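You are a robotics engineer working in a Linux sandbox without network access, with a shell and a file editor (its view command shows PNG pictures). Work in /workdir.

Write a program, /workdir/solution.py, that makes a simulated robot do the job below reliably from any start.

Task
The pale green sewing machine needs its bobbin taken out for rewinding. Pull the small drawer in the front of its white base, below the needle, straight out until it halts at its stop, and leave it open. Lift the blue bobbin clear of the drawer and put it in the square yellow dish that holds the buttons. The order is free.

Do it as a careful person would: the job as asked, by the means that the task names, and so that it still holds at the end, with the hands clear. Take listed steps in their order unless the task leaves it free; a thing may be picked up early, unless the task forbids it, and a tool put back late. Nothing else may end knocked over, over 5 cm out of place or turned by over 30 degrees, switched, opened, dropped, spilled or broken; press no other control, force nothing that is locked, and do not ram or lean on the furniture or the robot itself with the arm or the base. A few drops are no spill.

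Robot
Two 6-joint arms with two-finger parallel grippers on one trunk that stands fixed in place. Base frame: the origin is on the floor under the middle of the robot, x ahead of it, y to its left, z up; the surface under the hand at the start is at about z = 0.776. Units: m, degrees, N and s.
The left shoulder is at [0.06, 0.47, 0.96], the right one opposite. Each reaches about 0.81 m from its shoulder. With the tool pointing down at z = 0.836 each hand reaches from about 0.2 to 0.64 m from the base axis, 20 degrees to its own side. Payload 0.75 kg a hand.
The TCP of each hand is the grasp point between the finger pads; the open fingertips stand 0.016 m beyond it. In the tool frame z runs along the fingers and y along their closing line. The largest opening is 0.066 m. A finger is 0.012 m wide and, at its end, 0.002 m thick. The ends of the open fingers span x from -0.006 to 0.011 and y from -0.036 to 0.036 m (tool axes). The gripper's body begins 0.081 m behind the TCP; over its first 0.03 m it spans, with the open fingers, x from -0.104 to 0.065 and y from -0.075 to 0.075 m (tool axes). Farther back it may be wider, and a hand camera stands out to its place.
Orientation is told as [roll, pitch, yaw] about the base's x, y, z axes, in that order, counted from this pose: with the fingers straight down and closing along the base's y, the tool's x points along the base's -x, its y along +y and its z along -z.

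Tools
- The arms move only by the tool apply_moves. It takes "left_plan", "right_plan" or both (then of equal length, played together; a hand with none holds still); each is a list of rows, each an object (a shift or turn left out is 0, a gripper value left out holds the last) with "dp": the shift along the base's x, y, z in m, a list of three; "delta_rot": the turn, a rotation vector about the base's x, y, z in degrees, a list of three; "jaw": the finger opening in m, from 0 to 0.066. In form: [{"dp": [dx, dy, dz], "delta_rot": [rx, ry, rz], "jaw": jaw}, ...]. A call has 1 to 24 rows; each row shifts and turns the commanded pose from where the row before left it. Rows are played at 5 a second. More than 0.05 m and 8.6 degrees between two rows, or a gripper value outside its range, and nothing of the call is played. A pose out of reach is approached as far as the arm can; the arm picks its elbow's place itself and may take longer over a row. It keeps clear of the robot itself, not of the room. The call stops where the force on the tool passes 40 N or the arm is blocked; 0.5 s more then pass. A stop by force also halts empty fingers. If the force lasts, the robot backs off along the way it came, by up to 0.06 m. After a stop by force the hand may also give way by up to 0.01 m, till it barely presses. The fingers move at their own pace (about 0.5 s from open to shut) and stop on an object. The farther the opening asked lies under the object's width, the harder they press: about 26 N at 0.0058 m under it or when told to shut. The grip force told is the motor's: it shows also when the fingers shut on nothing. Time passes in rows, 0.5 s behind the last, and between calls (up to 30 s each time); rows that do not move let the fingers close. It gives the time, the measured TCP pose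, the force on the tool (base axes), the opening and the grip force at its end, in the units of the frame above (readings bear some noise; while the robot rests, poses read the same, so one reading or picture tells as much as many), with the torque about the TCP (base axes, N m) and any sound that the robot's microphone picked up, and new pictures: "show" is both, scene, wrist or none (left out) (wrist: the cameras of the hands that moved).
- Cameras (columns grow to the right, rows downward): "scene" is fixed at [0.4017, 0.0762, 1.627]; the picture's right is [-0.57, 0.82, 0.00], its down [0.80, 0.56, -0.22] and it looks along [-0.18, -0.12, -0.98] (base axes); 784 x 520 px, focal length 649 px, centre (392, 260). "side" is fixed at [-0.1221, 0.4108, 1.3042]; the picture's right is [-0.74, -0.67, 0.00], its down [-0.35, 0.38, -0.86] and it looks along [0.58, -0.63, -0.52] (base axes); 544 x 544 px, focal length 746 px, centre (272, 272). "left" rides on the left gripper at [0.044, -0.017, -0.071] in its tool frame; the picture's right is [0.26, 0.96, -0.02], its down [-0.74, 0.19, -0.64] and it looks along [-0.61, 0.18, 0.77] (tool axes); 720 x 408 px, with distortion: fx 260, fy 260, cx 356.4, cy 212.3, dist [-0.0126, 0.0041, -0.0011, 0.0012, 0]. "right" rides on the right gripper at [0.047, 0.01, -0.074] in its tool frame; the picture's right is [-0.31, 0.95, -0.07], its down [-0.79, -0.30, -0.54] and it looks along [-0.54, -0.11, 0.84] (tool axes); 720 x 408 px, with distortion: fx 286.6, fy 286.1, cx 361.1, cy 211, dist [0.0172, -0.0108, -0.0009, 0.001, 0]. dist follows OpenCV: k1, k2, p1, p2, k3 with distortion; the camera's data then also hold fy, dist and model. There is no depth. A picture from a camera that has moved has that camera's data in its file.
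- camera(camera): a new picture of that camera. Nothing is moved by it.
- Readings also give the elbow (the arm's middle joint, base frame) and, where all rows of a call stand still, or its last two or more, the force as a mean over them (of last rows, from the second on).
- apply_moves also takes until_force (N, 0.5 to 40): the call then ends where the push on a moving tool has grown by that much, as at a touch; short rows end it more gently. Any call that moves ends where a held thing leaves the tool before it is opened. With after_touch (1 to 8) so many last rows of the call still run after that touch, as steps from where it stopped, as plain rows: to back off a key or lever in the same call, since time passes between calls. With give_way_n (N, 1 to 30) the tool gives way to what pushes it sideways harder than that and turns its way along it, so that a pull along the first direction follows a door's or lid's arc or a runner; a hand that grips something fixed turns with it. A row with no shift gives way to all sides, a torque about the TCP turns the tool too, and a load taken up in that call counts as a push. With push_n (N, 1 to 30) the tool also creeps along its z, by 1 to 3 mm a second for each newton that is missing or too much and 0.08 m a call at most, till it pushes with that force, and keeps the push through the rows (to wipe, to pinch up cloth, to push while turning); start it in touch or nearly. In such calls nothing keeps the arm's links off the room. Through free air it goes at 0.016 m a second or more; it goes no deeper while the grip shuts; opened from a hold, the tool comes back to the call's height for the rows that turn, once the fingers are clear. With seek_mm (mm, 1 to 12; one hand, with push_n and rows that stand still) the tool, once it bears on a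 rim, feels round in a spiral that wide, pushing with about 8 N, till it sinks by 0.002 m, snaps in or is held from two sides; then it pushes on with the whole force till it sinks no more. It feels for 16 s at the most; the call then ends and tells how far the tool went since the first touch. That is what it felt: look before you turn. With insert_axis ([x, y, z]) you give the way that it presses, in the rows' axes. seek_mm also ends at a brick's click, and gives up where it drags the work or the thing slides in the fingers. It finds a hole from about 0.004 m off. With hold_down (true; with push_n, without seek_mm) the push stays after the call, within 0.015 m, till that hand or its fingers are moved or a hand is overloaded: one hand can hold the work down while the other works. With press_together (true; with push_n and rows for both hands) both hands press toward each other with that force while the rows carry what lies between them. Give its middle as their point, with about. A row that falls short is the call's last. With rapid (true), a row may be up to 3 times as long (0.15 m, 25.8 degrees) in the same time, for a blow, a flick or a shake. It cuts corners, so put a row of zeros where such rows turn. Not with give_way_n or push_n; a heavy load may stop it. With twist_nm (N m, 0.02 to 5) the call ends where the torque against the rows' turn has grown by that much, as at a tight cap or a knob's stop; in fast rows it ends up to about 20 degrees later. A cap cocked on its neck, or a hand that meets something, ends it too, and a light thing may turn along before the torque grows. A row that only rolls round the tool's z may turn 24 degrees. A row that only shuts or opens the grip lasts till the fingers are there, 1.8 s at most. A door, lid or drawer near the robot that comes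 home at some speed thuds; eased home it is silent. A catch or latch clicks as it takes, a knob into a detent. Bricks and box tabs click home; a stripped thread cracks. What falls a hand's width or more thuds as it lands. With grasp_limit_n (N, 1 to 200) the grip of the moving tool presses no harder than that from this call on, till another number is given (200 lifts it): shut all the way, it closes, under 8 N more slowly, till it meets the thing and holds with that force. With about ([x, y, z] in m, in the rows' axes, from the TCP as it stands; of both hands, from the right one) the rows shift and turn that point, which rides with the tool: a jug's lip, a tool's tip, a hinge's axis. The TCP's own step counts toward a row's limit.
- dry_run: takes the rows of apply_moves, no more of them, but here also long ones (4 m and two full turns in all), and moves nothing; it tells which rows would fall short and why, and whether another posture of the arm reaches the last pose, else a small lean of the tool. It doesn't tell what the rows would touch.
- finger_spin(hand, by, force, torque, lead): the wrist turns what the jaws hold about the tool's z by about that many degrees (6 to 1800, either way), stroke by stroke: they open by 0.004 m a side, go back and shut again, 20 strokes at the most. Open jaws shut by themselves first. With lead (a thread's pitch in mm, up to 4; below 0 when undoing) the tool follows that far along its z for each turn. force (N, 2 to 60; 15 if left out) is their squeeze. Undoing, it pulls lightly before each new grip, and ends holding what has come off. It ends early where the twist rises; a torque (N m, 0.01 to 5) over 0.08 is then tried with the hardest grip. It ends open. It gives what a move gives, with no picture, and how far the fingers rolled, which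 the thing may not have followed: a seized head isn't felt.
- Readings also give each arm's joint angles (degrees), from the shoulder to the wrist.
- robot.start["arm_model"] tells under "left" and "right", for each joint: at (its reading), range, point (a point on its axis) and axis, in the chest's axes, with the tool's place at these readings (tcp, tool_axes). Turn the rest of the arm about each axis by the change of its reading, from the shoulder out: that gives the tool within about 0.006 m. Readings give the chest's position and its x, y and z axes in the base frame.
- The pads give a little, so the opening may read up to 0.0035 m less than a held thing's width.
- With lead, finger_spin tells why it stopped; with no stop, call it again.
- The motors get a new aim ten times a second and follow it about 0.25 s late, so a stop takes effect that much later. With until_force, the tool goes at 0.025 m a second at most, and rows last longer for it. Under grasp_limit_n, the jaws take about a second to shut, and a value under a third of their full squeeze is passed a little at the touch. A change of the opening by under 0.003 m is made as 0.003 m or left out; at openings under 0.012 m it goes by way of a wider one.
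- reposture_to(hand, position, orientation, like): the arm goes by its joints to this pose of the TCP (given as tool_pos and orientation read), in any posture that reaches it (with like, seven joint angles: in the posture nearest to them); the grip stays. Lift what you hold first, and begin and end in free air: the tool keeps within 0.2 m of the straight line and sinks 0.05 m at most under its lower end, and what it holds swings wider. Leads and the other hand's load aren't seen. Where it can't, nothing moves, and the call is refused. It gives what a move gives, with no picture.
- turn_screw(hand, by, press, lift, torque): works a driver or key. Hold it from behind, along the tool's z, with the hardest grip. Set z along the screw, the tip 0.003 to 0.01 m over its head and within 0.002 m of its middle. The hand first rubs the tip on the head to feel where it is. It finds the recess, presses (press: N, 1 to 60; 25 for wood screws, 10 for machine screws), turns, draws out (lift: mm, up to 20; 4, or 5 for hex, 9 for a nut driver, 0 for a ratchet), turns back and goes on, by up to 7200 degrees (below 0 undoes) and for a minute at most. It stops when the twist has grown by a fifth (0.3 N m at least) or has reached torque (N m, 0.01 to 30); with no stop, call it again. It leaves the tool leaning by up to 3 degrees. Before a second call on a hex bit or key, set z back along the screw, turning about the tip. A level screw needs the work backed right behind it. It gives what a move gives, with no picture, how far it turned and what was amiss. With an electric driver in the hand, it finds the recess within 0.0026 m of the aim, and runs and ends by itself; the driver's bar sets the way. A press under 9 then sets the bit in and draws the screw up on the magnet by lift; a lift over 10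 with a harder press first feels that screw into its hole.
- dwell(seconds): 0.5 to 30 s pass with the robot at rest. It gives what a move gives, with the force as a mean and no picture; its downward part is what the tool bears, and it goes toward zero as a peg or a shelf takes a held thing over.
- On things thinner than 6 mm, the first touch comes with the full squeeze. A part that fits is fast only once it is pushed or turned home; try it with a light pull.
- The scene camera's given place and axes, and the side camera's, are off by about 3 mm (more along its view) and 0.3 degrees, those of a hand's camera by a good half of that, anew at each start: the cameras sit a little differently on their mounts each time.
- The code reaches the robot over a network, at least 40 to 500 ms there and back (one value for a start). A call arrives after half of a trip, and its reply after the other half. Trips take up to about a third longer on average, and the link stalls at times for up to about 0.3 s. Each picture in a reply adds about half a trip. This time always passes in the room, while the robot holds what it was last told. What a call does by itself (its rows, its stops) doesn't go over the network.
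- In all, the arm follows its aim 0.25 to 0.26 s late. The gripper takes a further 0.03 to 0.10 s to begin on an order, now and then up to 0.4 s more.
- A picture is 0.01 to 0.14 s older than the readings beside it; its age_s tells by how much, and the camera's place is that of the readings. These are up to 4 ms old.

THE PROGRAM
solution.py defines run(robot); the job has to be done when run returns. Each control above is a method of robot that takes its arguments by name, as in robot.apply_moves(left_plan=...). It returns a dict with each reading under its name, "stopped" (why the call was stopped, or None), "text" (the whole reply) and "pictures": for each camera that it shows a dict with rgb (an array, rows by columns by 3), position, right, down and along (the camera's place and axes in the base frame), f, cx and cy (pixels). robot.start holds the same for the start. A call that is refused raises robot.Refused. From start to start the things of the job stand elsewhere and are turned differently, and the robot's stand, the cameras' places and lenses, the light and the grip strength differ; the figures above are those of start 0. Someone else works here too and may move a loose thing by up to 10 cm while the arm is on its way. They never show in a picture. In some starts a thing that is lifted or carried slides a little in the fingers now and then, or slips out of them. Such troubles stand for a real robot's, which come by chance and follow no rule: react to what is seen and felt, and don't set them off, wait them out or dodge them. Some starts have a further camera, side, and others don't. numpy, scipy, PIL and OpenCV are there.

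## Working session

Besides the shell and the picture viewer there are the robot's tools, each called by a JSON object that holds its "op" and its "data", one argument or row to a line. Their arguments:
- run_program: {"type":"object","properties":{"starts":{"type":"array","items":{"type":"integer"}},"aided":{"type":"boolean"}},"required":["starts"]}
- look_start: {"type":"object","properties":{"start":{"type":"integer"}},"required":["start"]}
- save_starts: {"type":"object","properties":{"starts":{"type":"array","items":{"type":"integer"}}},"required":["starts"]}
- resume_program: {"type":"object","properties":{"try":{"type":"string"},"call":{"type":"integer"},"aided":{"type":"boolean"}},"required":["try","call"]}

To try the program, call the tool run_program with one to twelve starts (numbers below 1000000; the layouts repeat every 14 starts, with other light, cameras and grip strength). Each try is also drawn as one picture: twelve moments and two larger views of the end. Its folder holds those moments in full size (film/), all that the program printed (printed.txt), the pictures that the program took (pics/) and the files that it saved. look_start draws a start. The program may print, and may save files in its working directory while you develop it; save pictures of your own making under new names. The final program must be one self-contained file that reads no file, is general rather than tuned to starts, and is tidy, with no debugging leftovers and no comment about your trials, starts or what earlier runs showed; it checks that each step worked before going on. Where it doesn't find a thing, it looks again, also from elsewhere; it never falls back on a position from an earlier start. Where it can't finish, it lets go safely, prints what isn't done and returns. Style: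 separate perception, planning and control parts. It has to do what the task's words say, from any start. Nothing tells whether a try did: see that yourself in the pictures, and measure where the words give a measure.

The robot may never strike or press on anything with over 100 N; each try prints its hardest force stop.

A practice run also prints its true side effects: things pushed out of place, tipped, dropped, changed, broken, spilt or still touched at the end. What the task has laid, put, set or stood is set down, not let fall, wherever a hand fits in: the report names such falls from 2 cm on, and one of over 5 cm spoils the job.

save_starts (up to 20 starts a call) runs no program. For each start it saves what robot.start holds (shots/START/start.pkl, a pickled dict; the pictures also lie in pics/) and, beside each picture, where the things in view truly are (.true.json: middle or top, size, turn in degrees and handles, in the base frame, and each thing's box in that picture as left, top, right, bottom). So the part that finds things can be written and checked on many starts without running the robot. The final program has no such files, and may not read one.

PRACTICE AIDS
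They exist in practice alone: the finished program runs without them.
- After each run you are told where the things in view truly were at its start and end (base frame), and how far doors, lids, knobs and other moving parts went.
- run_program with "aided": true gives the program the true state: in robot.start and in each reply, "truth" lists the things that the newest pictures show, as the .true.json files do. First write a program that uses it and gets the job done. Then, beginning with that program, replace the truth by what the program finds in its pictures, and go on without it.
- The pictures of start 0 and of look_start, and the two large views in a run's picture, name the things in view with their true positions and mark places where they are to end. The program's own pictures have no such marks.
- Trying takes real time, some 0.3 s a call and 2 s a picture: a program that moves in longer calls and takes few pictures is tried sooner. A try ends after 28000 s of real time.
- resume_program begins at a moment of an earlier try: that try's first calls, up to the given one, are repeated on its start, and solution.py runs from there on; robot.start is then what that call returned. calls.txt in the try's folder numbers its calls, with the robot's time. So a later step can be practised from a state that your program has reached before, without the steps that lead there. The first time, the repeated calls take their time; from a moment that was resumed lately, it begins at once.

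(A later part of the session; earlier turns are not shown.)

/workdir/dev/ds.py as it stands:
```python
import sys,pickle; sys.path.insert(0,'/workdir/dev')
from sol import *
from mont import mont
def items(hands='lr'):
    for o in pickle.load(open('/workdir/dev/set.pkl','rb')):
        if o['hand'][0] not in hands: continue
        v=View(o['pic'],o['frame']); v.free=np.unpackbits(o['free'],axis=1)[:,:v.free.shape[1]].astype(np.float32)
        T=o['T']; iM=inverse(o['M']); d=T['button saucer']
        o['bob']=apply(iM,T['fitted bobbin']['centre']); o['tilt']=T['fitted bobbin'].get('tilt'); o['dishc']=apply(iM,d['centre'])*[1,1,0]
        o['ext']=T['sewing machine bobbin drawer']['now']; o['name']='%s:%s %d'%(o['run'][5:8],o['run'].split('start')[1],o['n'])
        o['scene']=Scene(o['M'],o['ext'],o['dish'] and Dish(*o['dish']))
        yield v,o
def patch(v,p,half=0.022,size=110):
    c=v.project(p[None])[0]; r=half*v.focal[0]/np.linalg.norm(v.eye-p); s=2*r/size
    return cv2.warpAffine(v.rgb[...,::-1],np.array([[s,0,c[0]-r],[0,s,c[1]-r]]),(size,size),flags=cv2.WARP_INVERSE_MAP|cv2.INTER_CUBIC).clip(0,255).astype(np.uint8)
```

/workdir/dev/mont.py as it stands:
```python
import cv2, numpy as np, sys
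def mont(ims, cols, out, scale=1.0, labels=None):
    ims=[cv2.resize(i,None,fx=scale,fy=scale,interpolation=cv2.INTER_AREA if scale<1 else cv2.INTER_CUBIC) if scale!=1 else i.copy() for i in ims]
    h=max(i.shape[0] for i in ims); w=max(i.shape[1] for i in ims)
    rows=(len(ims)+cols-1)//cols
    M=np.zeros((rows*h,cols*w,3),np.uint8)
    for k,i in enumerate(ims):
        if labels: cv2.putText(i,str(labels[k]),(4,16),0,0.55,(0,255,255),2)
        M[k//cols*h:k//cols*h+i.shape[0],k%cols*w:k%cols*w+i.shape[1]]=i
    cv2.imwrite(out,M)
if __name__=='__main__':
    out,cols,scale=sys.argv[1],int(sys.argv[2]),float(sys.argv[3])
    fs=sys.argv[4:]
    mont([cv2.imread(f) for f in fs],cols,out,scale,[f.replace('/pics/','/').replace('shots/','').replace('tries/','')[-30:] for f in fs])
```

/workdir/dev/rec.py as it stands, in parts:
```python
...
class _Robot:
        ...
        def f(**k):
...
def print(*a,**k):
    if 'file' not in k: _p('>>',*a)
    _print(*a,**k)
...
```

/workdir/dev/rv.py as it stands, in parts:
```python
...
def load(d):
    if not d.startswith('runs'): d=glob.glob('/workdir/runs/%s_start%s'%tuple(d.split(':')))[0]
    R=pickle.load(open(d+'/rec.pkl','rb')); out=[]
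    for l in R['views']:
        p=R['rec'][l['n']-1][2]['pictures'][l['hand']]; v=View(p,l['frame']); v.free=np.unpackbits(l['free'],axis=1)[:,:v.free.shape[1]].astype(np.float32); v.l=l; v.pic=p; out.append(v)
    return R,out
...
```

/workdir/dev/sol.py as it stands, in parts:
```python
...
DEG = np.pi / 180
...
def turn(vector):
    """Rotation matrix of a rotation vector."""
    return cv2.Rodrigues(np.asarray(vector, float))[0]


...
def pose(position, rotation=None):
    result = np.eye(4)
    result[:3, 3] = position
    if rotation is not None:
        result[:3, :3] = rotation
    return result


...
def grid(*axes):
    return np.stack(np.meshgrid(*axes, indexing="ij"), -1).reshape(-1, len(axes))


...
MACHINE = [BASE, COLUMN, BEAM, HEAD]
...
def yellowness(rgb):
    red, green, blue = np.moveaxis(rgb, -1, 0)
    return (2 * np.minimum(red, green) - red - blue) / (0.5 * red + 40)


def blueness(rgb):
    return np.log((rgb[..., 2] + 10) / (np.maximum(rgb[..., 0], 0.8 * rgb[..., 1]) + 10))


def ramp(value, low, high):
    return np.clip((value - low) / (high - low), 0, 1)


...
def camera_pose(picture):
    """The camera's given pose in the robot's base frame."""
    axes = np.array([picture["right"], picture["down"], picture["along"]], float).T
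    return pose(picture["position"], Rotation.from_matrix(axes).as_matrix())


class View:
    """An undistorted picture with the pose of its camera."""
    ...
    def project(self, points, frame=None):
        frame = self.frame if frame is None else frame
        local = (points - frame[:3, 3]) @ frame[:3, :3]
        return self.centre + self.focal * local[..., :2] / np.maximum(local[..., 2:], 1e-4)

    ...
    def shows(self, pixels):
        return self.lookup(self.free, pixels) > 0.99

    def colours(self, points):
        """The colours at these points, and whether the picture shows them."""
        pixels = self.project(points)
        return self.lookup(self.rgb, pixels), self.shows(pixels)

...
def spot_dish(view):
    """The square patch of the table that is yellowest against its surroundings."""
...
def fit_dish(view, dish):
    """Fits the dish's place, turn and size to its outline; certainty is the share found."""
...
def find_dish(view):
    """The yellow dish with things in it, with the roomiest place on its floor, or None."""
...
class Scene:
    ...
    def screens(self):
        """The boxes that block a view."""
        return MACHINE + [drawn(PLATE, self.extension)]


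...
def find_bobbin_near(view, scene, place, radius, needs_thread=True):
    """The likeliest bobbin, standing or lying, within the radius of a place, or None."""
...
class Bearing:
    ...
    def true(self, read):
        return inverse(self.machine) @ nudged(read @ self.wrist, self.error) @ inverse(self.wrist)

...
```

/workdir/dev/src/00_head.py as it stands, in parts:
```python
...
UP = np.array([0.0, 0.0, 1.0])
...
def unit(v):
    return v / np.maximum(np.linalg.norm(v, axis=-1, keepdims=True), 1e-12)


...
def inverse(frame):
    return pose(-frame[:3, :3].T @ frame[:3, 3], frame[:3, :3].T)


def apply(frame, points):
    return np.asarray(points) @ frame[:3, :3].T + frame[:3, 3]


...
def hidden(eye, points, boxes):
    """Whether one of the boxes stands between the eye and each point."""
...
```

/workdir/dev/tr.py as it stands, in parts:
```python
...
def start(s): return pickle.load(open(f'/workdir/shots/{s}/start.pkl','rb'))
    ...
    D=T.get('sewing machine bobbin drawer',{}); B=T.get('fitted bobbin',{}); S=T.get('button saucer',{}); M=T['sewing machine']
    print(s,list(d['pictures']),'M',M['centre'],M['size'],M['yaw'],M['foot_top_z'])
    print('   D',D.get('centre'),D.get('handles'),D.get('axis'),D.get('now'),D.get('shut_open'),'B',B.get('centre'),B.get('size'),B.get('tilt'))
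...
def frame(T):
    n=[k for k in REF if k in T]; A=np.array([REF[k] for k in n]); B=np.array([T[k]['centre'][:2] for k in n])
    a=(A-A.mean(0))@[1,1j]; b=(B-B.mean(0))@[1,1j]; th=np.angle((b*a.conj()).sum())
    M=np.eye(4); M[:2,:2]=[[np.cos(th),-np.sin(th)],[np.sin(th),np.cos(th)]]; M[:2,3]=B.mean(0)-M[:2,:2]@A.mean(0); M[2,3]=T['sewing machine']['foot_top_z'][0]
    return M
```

View /workdir/dev/a.png

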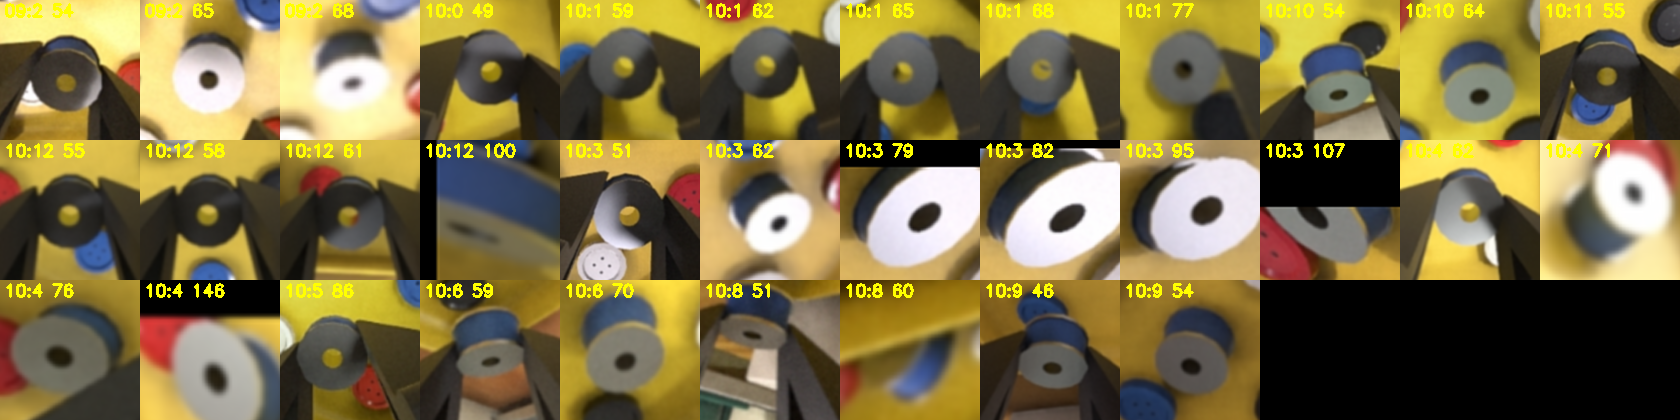

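```bash
cd /workdir; cat > dev/tmp.py <<'E'
from ds import *
ims=[];lab=[];st=[]
for v,o in items():
    iM=inverse(o['M'])
    for k,t in o['T'].items():
        if 'bobbin' in k and 'machine' not in k and k!='fitted bobbin':
            p=apply(iM,t['centre'])
            if v.shows(v.project(p[None]))[0] and (p-v.eye)@v.frame[:3,2]>0 and np.linalg.norm(p-v.eye)<.33: ims.append(patch(v,p,.03,size=140)); lab.append(o['name'][1:])
    p=o['bob']
    if o['ext']>.04 and p[2]<.03 and o['tilt'] in(0,180) and v.shows(v.project(p[None]))[0] and np.linalg.norm(p-v.eye)<.25:
        b=find_bobbin_near(v,o['scene'],p,.006,False)
        if b:
            s=unit((v.eye-b.middle)*[1,1,0]); sl=np.degrees(np.arccos(unit(v.eye-b.middle)[2])); q=b.middle+s*.0092
            if sl>14 and not hidden(v.eye,q[None],o['scene'].screens())[0]: c=v.colours(q[None])[0][0]; f=v.colours((b.middle+UP*.0058+s*.006)[None])[0][0]; st.append((float(blueness(c)),o['name'],c.round(),f.round(),round(sl),round(b.certainty,2)))
print([k for k in o['T'] if 'machine' not in k])
for s in sorted(st,key=lambda s:s[0])[:16]: print('%.2f'%s[0],*s[1:])
print(np.percentile([s[0] for s in st],[10,25,50,75,90]),len(st))
print(len(ims)); mont(ims[:24],12,'/workdir/dev/a.png',1,lab)
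E
python3 dev/tmp.py
```

```text
['fitted bobbin', 'button saucer', 'denim patch', 'thread spool', 'handkerchief', 'empty bobbin']
-0.15 010:7 67 [59. 56. 49.] [58. 55. 47.] 18 0.75
-0.14 009:2 65 [70. 65. 60.] [199. 188. 188.] 20 0.75
-0.13 010:7 76 [37. 34. 31.] [49. 45. 38.] 17 0.48
-0.10 009:2 43 [36. 35. 32.] [76. 67. 63.] 20 0.72
-0.09 010:4 40 [41. 41. 37.] [58. 56. 50.] 16 0.79
-0.09 010:4 45 [50. 50. 45.] [53. 51. 44.] 18 0.62
-0.08 010:4 51 [71. 70. 65.] [110. 112. 109.] 20 0.47
-0.07 010:7 152 [46. 44. 42.] [68. 64. 55.] 23 0.64
-0.06 010:3 95 [39. 40. 37.] [228. 222. 238.] 25 0.68
-0.05 010:4 30 [22. 23. 20.] [131. 136. 124.] 24 0.7
-0.05 010:3 82 [42. 44. 40.] [255. 253. 255.] 37 0.46
-0.04 009:2 38 [53. 50. 50.] [143. 135. 132.] 20 0.81
-0.04 010:3 79 [40. 41. 38.] [246. 242. 255.] 32 0.49
-0.01 010:1 52 [56. 56. 55.] [76. 77. 73.] 15 0.84
-0.01 009:2 32 [24. 22. 24.] [128. 125. 115.] 26 0.77
0.00 010:3 107 [0. 0. 0.] [0. 0. 0.] 50 0.52
[-0.08079012 -0.00273465  0.19572389  0.4562099   0.56811388] 59
0Traceback (most recent call last):
  File "/workdir/dev/tmp.py", line 18, in <module>
    print(len(ims)); mont(ims[:24],12,'/workdir/dev/a.png',1,lab)
                     ~~~~^^^^^^^^^^^^^^^^^^^^^^^^^^^^^^^^^^^^^^^^
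  File "/workdir/dev/mont.py", line 4, in mont
    h=max(i.shape[0] for i in ims); w=max(i.shape[1] for i in ims)
ValueError: max() iterable argument is empty
```

View /workdir/dev/a.png

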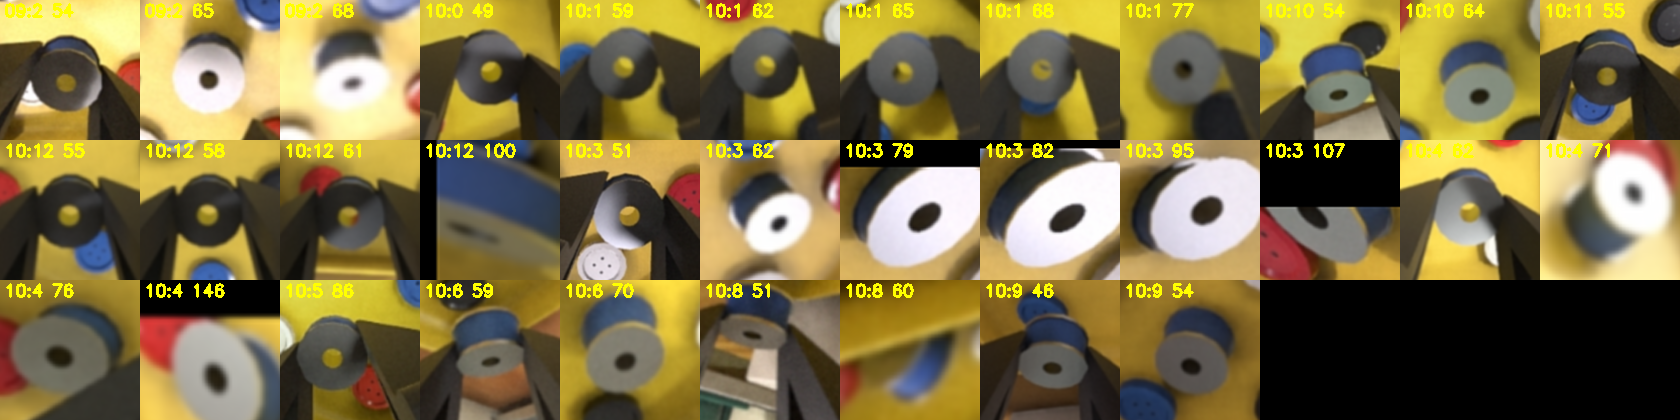

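```bash
cd /workdir; cat dev/tr.py; cat > dev/tmp.py <<'E'
from ds import *
import json
ims=[];lab=[]
for n in range(60):
    S=pickle.load(open('shots/%d/start.pkl'%n,'rb'))
    for cam in('right','left','side'):
        T=json.load(open('shots/%d/pics/000_%s.true.json'%(n,cam))); T=T if isinstance(T,list) else T.get('things',T)
        for t in T:
            if t['name']=='empty bobbin':
                v=View(S['pictures'][cam],camera_pose(S['pictures'][cam])); p=np.array(t['centre'])
                if v.shows(v.project(p[None]))[0]: ims.append((np.linalg.norm(p-v.eye)/v.focal[0],patch(v,p,.045,size=160),'%d %s'%(n,cam)))
ims.sort(key=lambda x:x[0]); print(t,len(ims)); mont([i[1] for i in ims[:20]],10,'/workdir/dev/a.png',1,[i[2] for i in ims])
E
python3 dev/tmp.py
```

```text
import json,pickle,glob,numpy as np,sys
def truth(s):
    T={}
    for f in glob.glob(f'/workdir/shots/{s}/pics/*.true.json'):
        for t in json.load(open(f))['things']:
            n=t['name']+('_top' if 'top' in t else '')
            if n=='sewing button': T.setdefault(n,{})[tuple(t['centre'])]=t
            else: T[n]=t
    return T
def start(s): return pickle.load(open(f'/workdir/shots/{s}/start.pkl','rb'))
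if __name__=='__main__':
  for s in map(int,sys.argv[1:]):
    T=truth(s); d=start(s)
    D=T.get('sewing machine bobbin drawer',{}); B=T.get('fitted bobbin',{}); S=T.get('button saucer',{}); M=T['sewing machine']
    print(s,list(d['pictures']),'M',M['centre'],M['size'],M['yaw'],M['foot_top_z'])
    print('   D',D.get('centre'),D.get('handles'),D.get('axis'),D.get('now'),D.get('shut_open'),'B',B.get('centre'),B.get('size'),B.get('tilt'))
    print('   S',S.get('centre'),S.get('size'),S.get('yaw'),'L',d['left_tool_pos'],'R',d['right_tool_pos'], 'scene',d['pictures']['scene']['position'], len(T['sewing button']))
    print('   ',[k for k in T if not k.startswith('sewing')])
REF={'sewing machine':(0.095,-0.1243),'sewing machine bobbin drawer':(0.018,0),'sewing machine start button':(0.037,-0.2443),'sewing machine power switch':(0.030,-0.2993),'sewing machine bobbin winder':(0.107,-0.2593),'sewing machine needle bar':(0.089,0),'sewing machine hand wheel':(0.101,-0.3433),'sewing machine presser foot':(0.110,0.0427)}
def frame(T):
    n=[k for k in REF if k in T]; A=np.array([REF[k] for k in n]); B=np.array([T[k]['centre'][:2] for k in n])
    a=(A-A.mean(0))@[1,1j]; b=(B-B.mean(0))@[1,1j]; th=np.angle((b*a.conj()).sum())
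    M=np.eye(4); M[:2,:2]=[[np.cos(th),-np.sin(th)],[np.sin(th),np.cos(th)]]; M[:2,3]=B.mean(0)-M[:2,:2]@A.mean(0); M[2,3]=T['sewing machine']['foot_top_z'][0]
    return M
{'name': 'sewing machine hand wheel', 'centre': [0.612, 0.179, 0.997], 'moves': 'turns', 'axis': [-0.05, -1.0, 0.0], 'pivot': [0.612, 0.188, 0.997], 'now': 0.0, 'shut_open': [0.0, 360.0], 'box': [309, 149, 328, 208]} 19
```

View /workdir/dev/a.png

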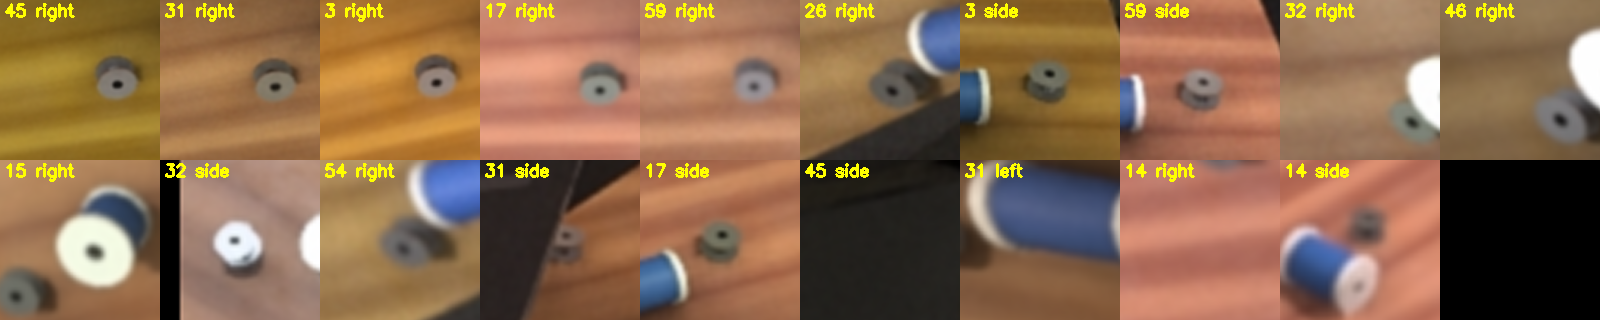

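```bash
cd /workdir; for s in 1 6 9 10; do echo == $s; grep -v TEXT runs/010_start$s/log.txt | tac | awk '{print} / dish /{exit}' | tac | head -14 | grep -v '^ *[0-9]* *bearings' | cut -c5-120; done
```

```text
== 1
dish ('(-81.1 -322.1 0.0)', '(-95.5 -315.6 3.5)', 'c0.50') TRUE (-81.1 -320.2 11.0) tilt 0
  go r (-96.3 -313.7 37.9) h110 p-20 r-0 miss (1.0 0.2 -0.4) jaw 19.6 
  go r (-96.3 -313.7 19.9) h110 p-20 r-0 miss (-1.0 1.2 -1.6) jaw 19.6 contact
  urge (-0.0 -0.0 -2.5) -> (-97.3 -313.2 16.9) (-0.1 0.6 6.0)
  urge (-0.0 -0.0 -2.5) -> (-94.9 -312.4 15.9) (2.7 3.6 8.3)
  urge (-0.0 -0.0 -2.5) -> (-94.6 -313.4 13.5) (2.9 2.0 8.9)
  urge (-0.0 -0.0 -2.5) -> (-93.9 -313.4 12.9) (3.6 0.6 14.0)
  jaw 26.8 -> 26.6 0.0 (-95.4 -313.9 11.0)
  go r (-95.4 -313.9 51.9) h110 p-20 r-1 miss (-0.9 -0.2 0.2) jaw 26.9 contact
picture TRUE (-96.0 -313.9 10.0) tilt 0
  go r (-68.6 -165.1 63.8) h116 p-26 r-7 miss (0.3 -0.1 -0.8) jaw 65.8 
  go r (-40.9 -16.1 75.4) h120 p-30 r-15 miss (-2.2 -1.4 -2.2) jaw 65.8 
picture TRUE (-96.0 -313.9 10.0) tilt 0
== 6
dish None TRUE (-102.7 -220.8 10.0) tilt 0
  go r (-103.1 -222.3 39.2) h67 p35 r5 miss (1.2 -1.4 0.9) jaw 18.6 
  go r (-103.1 -222.3 21.2) h67 p35 r5 miss (-0.4 -1.1 1.1) jaw 18.6 contact
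  urge (-0.0 -0.0 -2.5) -> (-103.8 -223.2 19.0) (-9.8 -4.4 6.2)
  urge (-0.0 -0.0 -2.5) -> (-103.5 -222.9 16.8) (-9.0 -5.6 5.7)
  urge (-0.0 -0.0 -2.5) -> (-103.7 -222.5 14.6) (-10.3 -4.0 5.3)
  urge (-0.0 -0.0 -2.5) -> (-103.0 -221.8 14.4) (-10.7 -5.6 7.9)
  jaw 26.6 -> 26.6 0.0 (-103.6 -221.7 14.2)
  go r (-103.6 -221.7 53.8) h67 p35 r5 miss (1.1 -0.4 2.0) jaw 26.6 contact
picture TRUE (-103.7 -218.8 10.0) tilt 0
  go r (-77.0 -116.0 69.8) h12 p16 r35 miss (-0.7 -1.4 -0.7) jaw 65.6 
  go r (-51.5 -9.7 83.8) h-60 p-30 r30 miss (1.0 -1.5 -2.1) jaw 65.6 
picture TRUE (-103.7 -218.8 10.0) tilt 0
== 9
dish ('(-101.7 -183.1 0.0)', '(-102.0 -184.0 3.5)', 'c0.48') TRUE (-102.2 -185.2 9.0) tilt 0
  go l (-101.7 -183.5 40.2) h-51 p29 r-8 miss (0.9 0.2 -0.4) jaw 18.6 
  go l (-101.7 -183.5 22.2) h-51 p29 r-8 miss (-0.3 1.4 -2.4) jaw 18.6 contact
  urge (-0.0 -0.0 -2.5) -> (-102.3 -182.2 17.6) (2.7 -3.5 5.2)
  urge (-0.0 -0.0 -2.5) -> (-102.7 -182.6 15.8) (2.3 -2.7 7.5)
  urge (-0.0 -0.0 -2.5) -> (-102.2 -183.4 15.9) (2.5 -3.4 7.5)
  jaw 26.6 -> 26.6 0.1 (-102.5 -182.9 13.5)
  go l (-102.5 -182.9 54.2) h-51 p29 r-7 miss (-0.6 1.0 -4.5) jaw 26.6 contact
picture TRUE (-102.2 -185.2 9.0) tilt 0
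  go l (-76.4 -80.8 62.7) h-62 p12 r8 miss (-0.0 2.0 -3.6) jaw 65.6 
  go l (-49.7 20.3 75.7) h-75 p-10 r15 miss (-1.7 0.2 -1.5) jaw 65.6 
picture TRUE (-102.2 -185.2 9.0) tilt 0
  go l (-51.5 20.1 84.7) h-75 p-10 r14 miss (0.5 -1.1 0.2) jaw 65.6 contact
== 10
dish None TRUE (-98.1 -239.0 10.0) tilt 0
  go r (-100.6 -237.7 42.3) h-10 p30 r1 miss (0.6 0.8 2.3) jaw 19.6 
  go r (-100.6 -237.7 24.3) h-10 p30 r1 miss (0.8 2.0 2.2) jaw 19.6 contact
  urge (-0.0 -0.0 -2.5) -> (-99.5 -235.8 24.4) (0.9 2.0 5.5)
  urge (-0.0 -0.0 -2.5) -> (-99.2 -235.5 21.1) (2.8 2.8 8.3)
  urge (-0.0 -0.0 -2.5) -> (-99.0 -235.4 21.0) (1.3 2.3 8.5)
  jaw 27.6 -> 27.6 0.0 (-99.6 -236.5 18.4)
  go r (-99.6 -236.5 52.6) h-10 p30 r1 miss (-1.6 0.7 0.1) jaw 27.6 contact
picture TRUE (-100.1 -235.0 10.0) tilt 0
  go r (-76.8 -117.5 65.9) h-32 p11 r21 miss (-1.6 -0.1 -0.9) jaw 65.6 
  go r (-52.4 0.8 79.1) h-60 p-20 r30 miss (-1.4 -0.8 -1.4) jaw 65.6 
picture TRUE (-100.1 -235.0 10.0) tilt 0
  go r (-49.8 1.9 93.7) h-60 p-20 r31 miss (-0.7 -0.6 -6.6) jaw 65.6 contact
```

```bash
cd /workdir; cat > dev/t_dish2.py <<'E'
from ds import *
import sol
rows=[]
for v,o in items():
    c=o['dishc']; t=o['T']['button saucer']; side=t['size'][0]
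    F=pose(c,o['M'][:3,:3].T@turn(UP*t['yaw']*DEG))
    P=apply(F,grid(*[np.linspace(-.5,.5,12)*side]*2,[.012])); vis=(v.colours(P)[1]&~hidden(v.eye,P,MACHINE)).mean()
    r=spot_dish(v); d=fit_dish(v,r); f=find_dish(v)
    rows.append((vis,o['name'],r.certainty,np.linalg.norm(r.middle-c)*1e3,d.certainty,np.linalg.norm(d.middle-c)*1e3,(d.side-side)*1e3,f is not None,np.linalg.norm(v.eye-c)*1e3))
rows.sort(key=lambda r:-r[0])
for r in rows:
    if (r[0]>.3 and (not r[7] or r[5]>8)) or (r[7] and r[5]>12): print('vis %.2f %s rough c%.2f e%.0f fit c%.2f e%.1f side%+.0f %s dist %.0f'%r)
print(sum(r[0]>.3 for r in rows),sum(r[7] for r in rows),len(rows))
E
time python3 dev/t_dish2.py
```

```text
vis 0.99 010:4 71 rough c0.12 e63 fit c0.09 e68.5 side-3 False dist 263
vis 0.88 010:8 51 rough c0.44 e14 fit c0.29 e25.2 side-3 False dist 126
vis 0.80 010:12 100 rough c0.17 e91 fit c0.30 e97.6 side-2 False dist 209
vis 0.79 010:10 54 rough c0.25 e41 fit c0.30 e39.6 side+0 False dist 137
vis 0.72 010:6 59 rough c0.41 e7 fit c0.44 e3.4 side-3 False dist 125
vis 0.66 010:5 86 rough c0.39 e11 fit c0.42 e15.3 side-11 False dist 143
vis 0.65 009:2 54 rough c0.24 e5 fit c0.40 e1.8 side-0 False dist 128
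vis 0.65 010:12 103 rough c0.13 e59 fit c0.04 e61.2 side-2 False dist 189
vis 0.64 010:0 35 rough c0.28 e3 fit c0.44 e4.5 side-2 False dist 268
vis 0.61 010:11 55 rough c0.29 e2 fit c0.43 e2.2 side-3 False dist 137
vis 0.60 010:12 61 rough c0.15 e44 fit c0.31 e42.6 side-1 False dist 146
vis 0.58 010:4 76 rough c0.15 e334 fit c0.18 e334.3 side-3 False dist 230
vis 0.58 010:3 95 rough c0.11 e47 fit c0.21 e44.2 side-2 False dist 183
vis 0.56 010:4 146 rough c0.12 e208 fit c0.28 e201.9 side-3 False dist 246
vis 0.53 009:2 9 rough c0.34 e7 fit c0.43 e1.0 side-1 False dist 203
vis 0.53 010:0 61 rough c0.25 e10 fit c0.44 e3.0 side-1 False dist 231
vis 0.53 010:0 49 rough c0.33 e8 fit c0.40 e1.5 side-0 False dist 142
vis 0.51 010:1 11 rough c0.17 e15 fit c0.24 e9.9 side-4 False dist 402
vis 0.51 010:3 51 rough c0.13 e8 fit c0.36 e1.6 side-2 False dist 145
vis 0.50 010:4 62 rough c0.14 e14 fit c0.05 e12.4 side-3 False dist 145
vis 0.49 010:3 82 rough c0.12 e63 fit c0.09 e64.2 side+3 False dist 156
vis 0.44 010:0 63 rough c0.17 e15 fit c0.12 e2.2 side-1 False dist 220
vis 0.41 010:0 111 rough c0.38 e10 fit c0.38 e5.3 side-0 False dist 225
vis 0.40 010:4 9 rough c0.08 e28 fit c0.14 e40.1 side-3 False dist 238
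vis 0.38 010:12 13 rough c0.22 e14 fit c0.25 e19.5 side-2 False dist 198
vis 0.37 010:8 9 rough c0.10 e465 fit c0.21 e465.6 side+3 False dist 282
vis 0.36 010:0 38 rough c0.15 e52 fit c0.09 e60.6 side-1 False dist 256
vis 0.36 010:0 115 rough c0.33 e10 fit c0.27 e5.1 side-0 False dist 218
vis 0.35 010:9 57 rough c0.22 e11 fit c0.35 e3.5 side-5 False dist 280
vis 0.33 010:4 112 rough c0.06 e12 fit c0.38 e2.1 side-1 False dist 200
vis 0.33 010:11 9 rough c0.18 e5 fit c0.33 e1.3 side-6 False dist 233
vis 0.33 010:3 9 rough c0.11 e11 fit c0.19 e3.4 side+2 False dist 205
vis 0.31 010:3 35 rough c0.17 e12 fit c0.39 e3.3 side+1 False dist 221
vis 0.31 010:3 38 rough c0.17 e14 fit c0.23 e10.4 side+2 False dist 204
54 20 191
real	1m0.624s
user	0m55.887s
sys	0m0.746s
```

```bash
cd /workdir; cat > dev/tmp.py <<'E'
from ds import *
ims=[];lab=[]
want=['010:4 71','010:12 100','010:10 54','010:8 51','010:12 61','010:3 82','010:4 62','010:0 38']
for v,o in items():
    if o['name'] in want:
        ims.append(v.rgb[...,::-1].astype(np.uint8)); lab.append(o['name'])
        ims.append(cv2.applyColorMap(np.uint8(ramp(yellowness(v.rgb),-.1,1)*255),cv2.COLORMAP_TURBO)); lab.append('')
mont(ims,4,'/workdir/dev/a.png',.55,lab)
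E
python3 dev/tmp.py
```

```text
(no output)
```

View /workdir/dev/a.png

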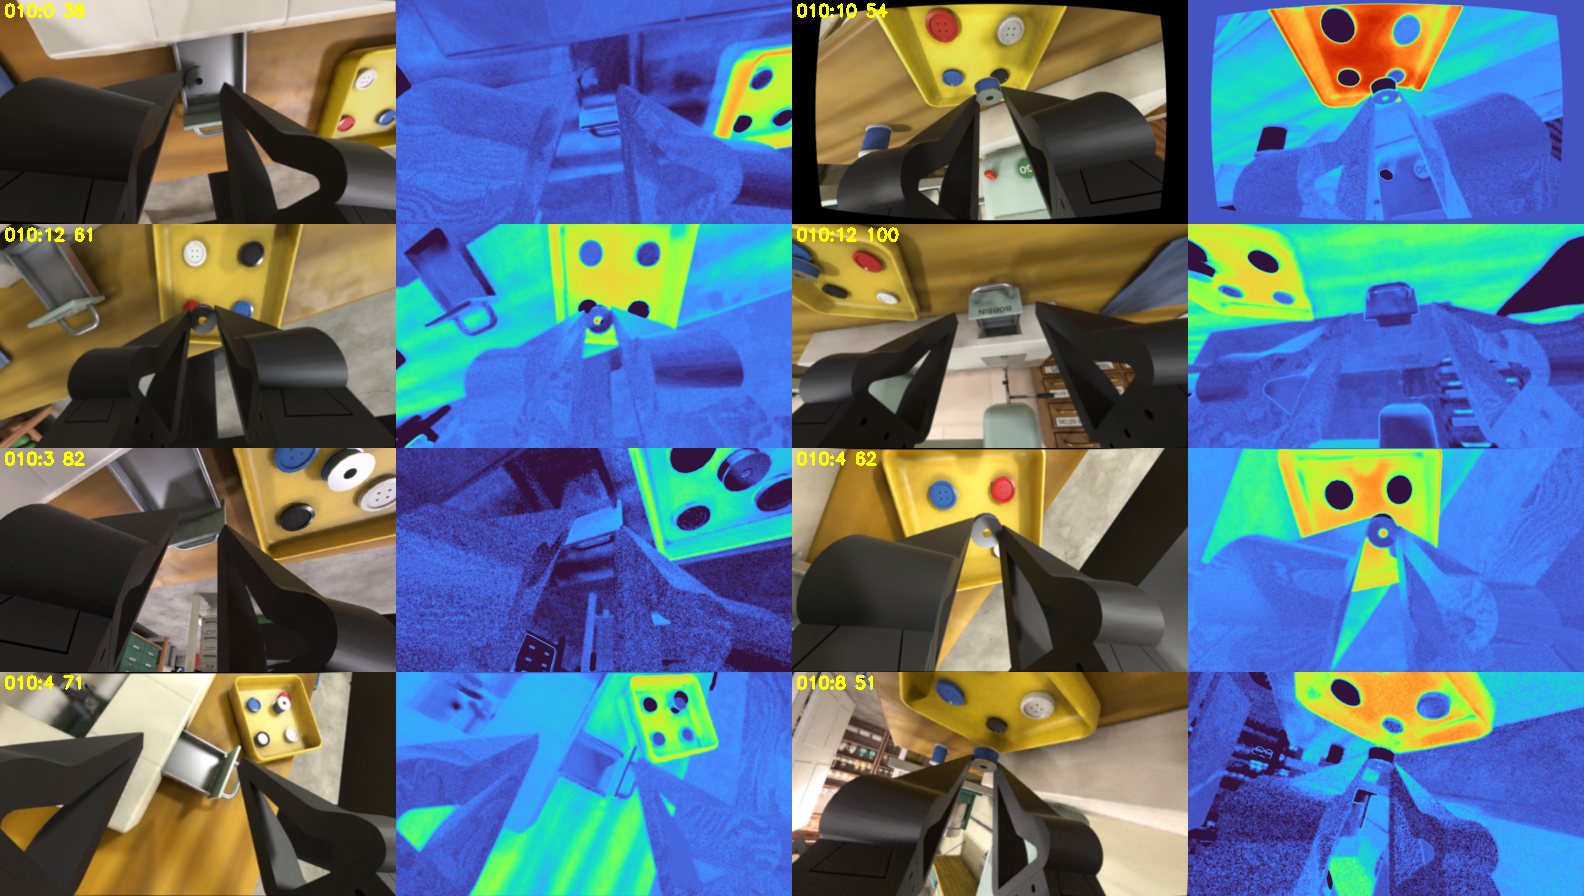

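```bash
cd /workdir; for s in 7 0 3 4 12 11 8 5; do grep -v TEXT runs/010_start$s/log.txt | grep -B4 -m1 -E 'REFUSED|did not arrive' | cut -c1-200; done; grep -h Setback runs/010*/log.txt | cut -c8-50 | sort | uniq -c
```

```text
114 bobbin (-4.3 -14.1 21.0) up c0.61 TRUE (-4.6 -13.5 21.0) tilt 0
114 bobbin_grip L h-150 p-40 r5 jaw 25.2 merit -24.4
114 bobbin_grip R h-150 p-40 r0 jaw 25.2 merit -21.6
114 bobbin_grip R h-150 p-40 r0 jaw 25.2 merit -21.6
115 !! REFUSED apply_moves row 1 steps farther than a row can; nothing moved
170   jaw 31.6 -> 31.7 0.1 (-1.9 15.0 66.7)
171   go l (-1.9 15.0 78.7) h121 p-23 r-6 miss (3.2 -2.6 11.4) jaw 31.7 contact
174   go l (-58.4 -5.4 86.4) h-60 p18 r17 miss (-2.1 2.2 0.1) jaw 65.7 
177   go l (-37.4 -23.7 84.6) h120 p-20 r-30 miss (-2.3 2.1 -17.5) jaw 65.7 
177 >> Setback: the hand did not arrive
      8 Setback: a move was refused: row 1 steps fa
      1 Setback: no clear way was found
      1 Setback: stopped in row 10 (left hand): the
      1 Setback: stopped in row 10 (right hand): th
      1 Setback: stopped in row 11 (left hand): the
      1 Setback: stopped in row 2 (right hand): the
      1 Setback: stopped in row 4 (left hand): the 
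      1 Setback: stopped in row 4 (right hand): the
      1 Setback: stopped in row 6 (left hand): the 
      1 Setback: stopped in row 8 (left hand): the 
      1 Setback: the bobbin is out of reach
     60 Setback: the bobbin was not found
      7 Setback: the dish was not found
      6 Setback: the drawer is short of its stop
      2 Setback: the fingers missed the bobbin
      1 Setback: the fingers missed the handle
      2 Setback: the hand did not arrive
```

```bash
cd /workdir; cat > dev/tmp.py <<'E'
import pickle,numpy as np
for s,rng in((7,range(105,116)),(0,list(range(78,91))+list(range(166,178)))):
    R=pickle.load(open('runs/010_start%d/rec.pkl'%s,'rb'))
    for n in rng:
        name,k,r=R['rec'][n-1]
        if name=='camera': continue
        h='left' if 'left_plan' in k or k.get('hand')=='left' else 'right'
        rows=k.get(h+'_plan')
        print(s,n,name,len(rows) if rows else np.round(k['position'],3),(np.sum([x['dp'] for x in rows],0)*1e3).round() if rows else '',r if isinstance(r,str) else (np.round(r[h+'_tool_pos'],3),np.round(r[h+'_joint angles']).astype(int).tolist(),np.round(r[h+'_ft_force']).astype(int).tolist(),r['time']))
print(R['start']['arm_model']['left']['range'])
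E
python3 dev/tmp.py | sed 's/array//g'; grep -v TEXT runs/010_start7/log.txt | awk '$1>=105 && $1<=113' | cut -c1-120
```

```text
7 105 apply_moves 8 [-1. -1. -6.] (([0.471, 0.068, 0.854]), [57, 50, 0, 60, -30, 32, -140], [2, -7, 34], 201.7)
7 107 apply_moves 9 [-1. -0. -7.] (([0.471, 0.069, 0.855]), [57, 50, 0, 60, -30, 33, -140], [6, 12, 4], 203.0)
7 108 apply_moves 1 [-1.  0. -3.] (([0.471, 0.069, 0.855]), [57, 50, 0, 60, -29, 33, -140], [1, 1, 2], 203.8)
7 109 apply_moves 3 [0. 0. 0.] (([0.47 , 0.07 , 0.855]), [57, 50, 0, 60, -29, 33, -140], [-1, -2, 1], 205.2)
7 110 apply_moves 5 [ 1.  7. 50.] (([0.469, 0.076, 0.879]), [57, 49, 0, 58, -26, 34, -141], [3, 5, -8], 206.8)
7 111 reposture_to [0.469 0.076 0.879]  (([0.469, 0.075, 0.874]), [57, 49, 0, 58, -26, 34, -141], [2, 2, 5], 207.7)
7 112 apply_moves 8 [-21.  -3.  24.] (([0.447, 0.068, 0.868]), [59, 46, 0, 65, -29, 32, -127], [13, 21, -6], 210.0)
7 113 apply_moves 7 [  6. -22.  -1.] (([0.451, 0.047, 0.868]), [58, 43, 0, 71, -32, 30, -116], [11, 19, -5], 212.0)
7 115 apply_moves 8 [-10.  10. -74.] row 1 steps farther than a row can; nothing moved
0 78 apply_moves 12 [ 4. -7. 67.] (([0.399, 0.067, 0.809]), [50, 40, 0, 79, -1, 54, -167], [3, -3, -2], 160.4)
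0 79 apply_moves 1 [ 1. -5. 12.] (([0.399, 0.067, 0.809]), [50, 40, 0, 79, -1, 54, -167], [7, -4, -7], 161.4)
0 80 apply_moves 3 [0. 0. 0.] (([0.398, 0.066, 0.809]), [50, 40, 0, 79, -1, 54, -167], [5, -6, -5], 163.2)
0 81 apply_moves 12 [ 0. -2. 69.] (([0.399, 0.062, 0.872]), [50, 34, 0, 76, -1, 61, -167], [-1, 1, -9], 166.3)
0 82 reposture_to [0.399 0.062 0.872]  (([0.398, 0.063, 0.869]), [50, 35, 0, 76, 0, 61, -167], [1, -1, 4], 167.4)
0 83 apply_moves 9 [10. -7. -8.] (([0.408, 0.058, 0.858]), [55, 41, 0, 68, -16, 68, -163], [-11, 16, 0], 170.1)
0 84 apply_moves 9 [18. -2.  1.] (([0.425, 0.056, 0.858]), [59, 45, 0, 65, -32, 71, -158], [-11, 20, 1], 172.7)
0 86 apply_moves 1 [-0.  0.  8.] (([0.425, 0.056, 0.858]), [59, 45, 0, 65, -32, 71, -158], [-3, 5, -1], 174.8)
0 87 apply_moves 3 [0. 0. 0.] (([0.425, 0.056, 0.858]), [59, 45, 0, 65, -31, 71, -158], [-2, 5, -2], 176.2)
0 88 apply_moves 6 [-1. -2. 32.] (([0.423, 0.055, 0.876]), [59, 43, 0, 64, -30, 73, -160], [4, -8, -6], 178.2)
0 89 reposture_to [0.423 0.055 0.876]  (([0.422, 0.055, 0.873]), [59, 43, 0, 64, -30, 73, -159], [-1, 0, 4], 179.2)
0 90 apply_moves 4 [ 2. -0. 21.] (([0.422, 0.058, 0.87 ]), [59, 43, 0, 65, -31, 72, -159], [13, -22, -2], 180.9)
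0 166 apply_moves 6 [-2. -0. -4.] (([0.443, 0.113, 0.85 ]), [42, 29, 0, 93, 4, 36, 159], [-10, 11, 23], 351.5)
0 168 apply_moves 8 [  2.   1. -16.] (([0.446, 0.111, 0.85 ]), [42, 29, 0, 94, 3, 35, 160], [5, -4, 2], 353.9)
0 169 apply_moves 1 [ 2. -1.  6.] (([0.446, 0.111, 0.85 ]), [42, 29, 0, 94, 3, 35, 160], [-1, 2, -2], 354.8)
0 170 apply_moves 3 [0. 0. 0.] (([0.446, 0.111, 0.85 ]), [42, 29, 0, 94, 3, 35, 160], [0, 0, -2], 356.4)
0 171 apply_moves 6 [ 4. -3. 35.] (([0.449, 0.109, 0.873]), [42, 27, 0, 92, 3, 37, 160], [0, 0, -10], 358.4)
0 172 reposture_to [0.449 0.109 0.873]  (([0.448, 0.109, 0.871]), [42, 27, 0, 92, 3, 37, 160], [1, 0, 4], 359.4)
0 173 apply_moves 24 [-38. -19.  22.] (([0.409, 0.094, 0.873]), [51, 25, 0, 94, -14, 41, 50], [11, -11, -5], 366.1)
0 174 apply_moves 24 [-20.  -8.  -1.] (([0.389, 0.086, 0.871]), [55, 25, 0, 96, -21, 42, 6], [11, -14, -3], 371.6)
0 175 apply_moves 24 [  7.  -8. -39.] (([0.396, 0.077, 0.848]), [58, 30, 0, 93, -34, 43, -105], [-8, 13, 2], 377.2)
0 176 apply_moves 24 [ 9. -4. -1.] (([0.404, 0.073, 0.848]), [59, 32, 0, 93, -41, 43, -159], [-6, 12, 3], 382.9)
0 177 apply_moves 3 [ 0. -0.  0.] (([0.406, 0.073, 0.848]), [59, 32, 0, 93, -42, 43, -159], [0, 1, 4], 384.2)
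[[-175.0, 175.0], [-104.0, 70.0], [0.0, 0.0], [2.0, 178.0], [-175.0, 175.0], [-105.0, 126.0], [-175.0, 175.0]]
105   go r (-4.6 -14.8 39.9) h-150 p-40 r0 miss (8.0 2.6 28.1) jaw 26.6 
106 picture TRUE (-4.6 -13.5 21.0) tilt 0
106 bearings True q 0.81 ext 54.0 TRUE 53.8 jump (-0.3 -0.0 0.4) (0.0 -0.0 -0.0)
106 bobbin (-4.7 -14.9 21.0) up c0.95 TRUE (-4.6 -13.5 21.0) tilt 0
107 !! STOPPED stopped in row 2 (right hand): the force on the tool passed its limit at 40 N (the readings are from afte
107 >> Setback: stopped in row 2 (right hand): the force on the tool passed its limit at 40 N (the readings are from aft
109   jaw 31.5 -> 31.4 0.1 (2.7 -10.7 68.9)
110   go r (2.7 -10.7 77.6) h-151 p-42 r-2 miss (-0.1 6.3 15.9) jaw 31.4 contact
112   go r (-11.2 -15.0 85.7) h-158 p-42 r-10 miss (-8.9 4.0 -4.0) jaw 65.5 
113   go r (-24.3 -24.9 83.1) h-165 p-40 r-15 miss (6.8 -8.2 -1.8) jaw 65.5 
```

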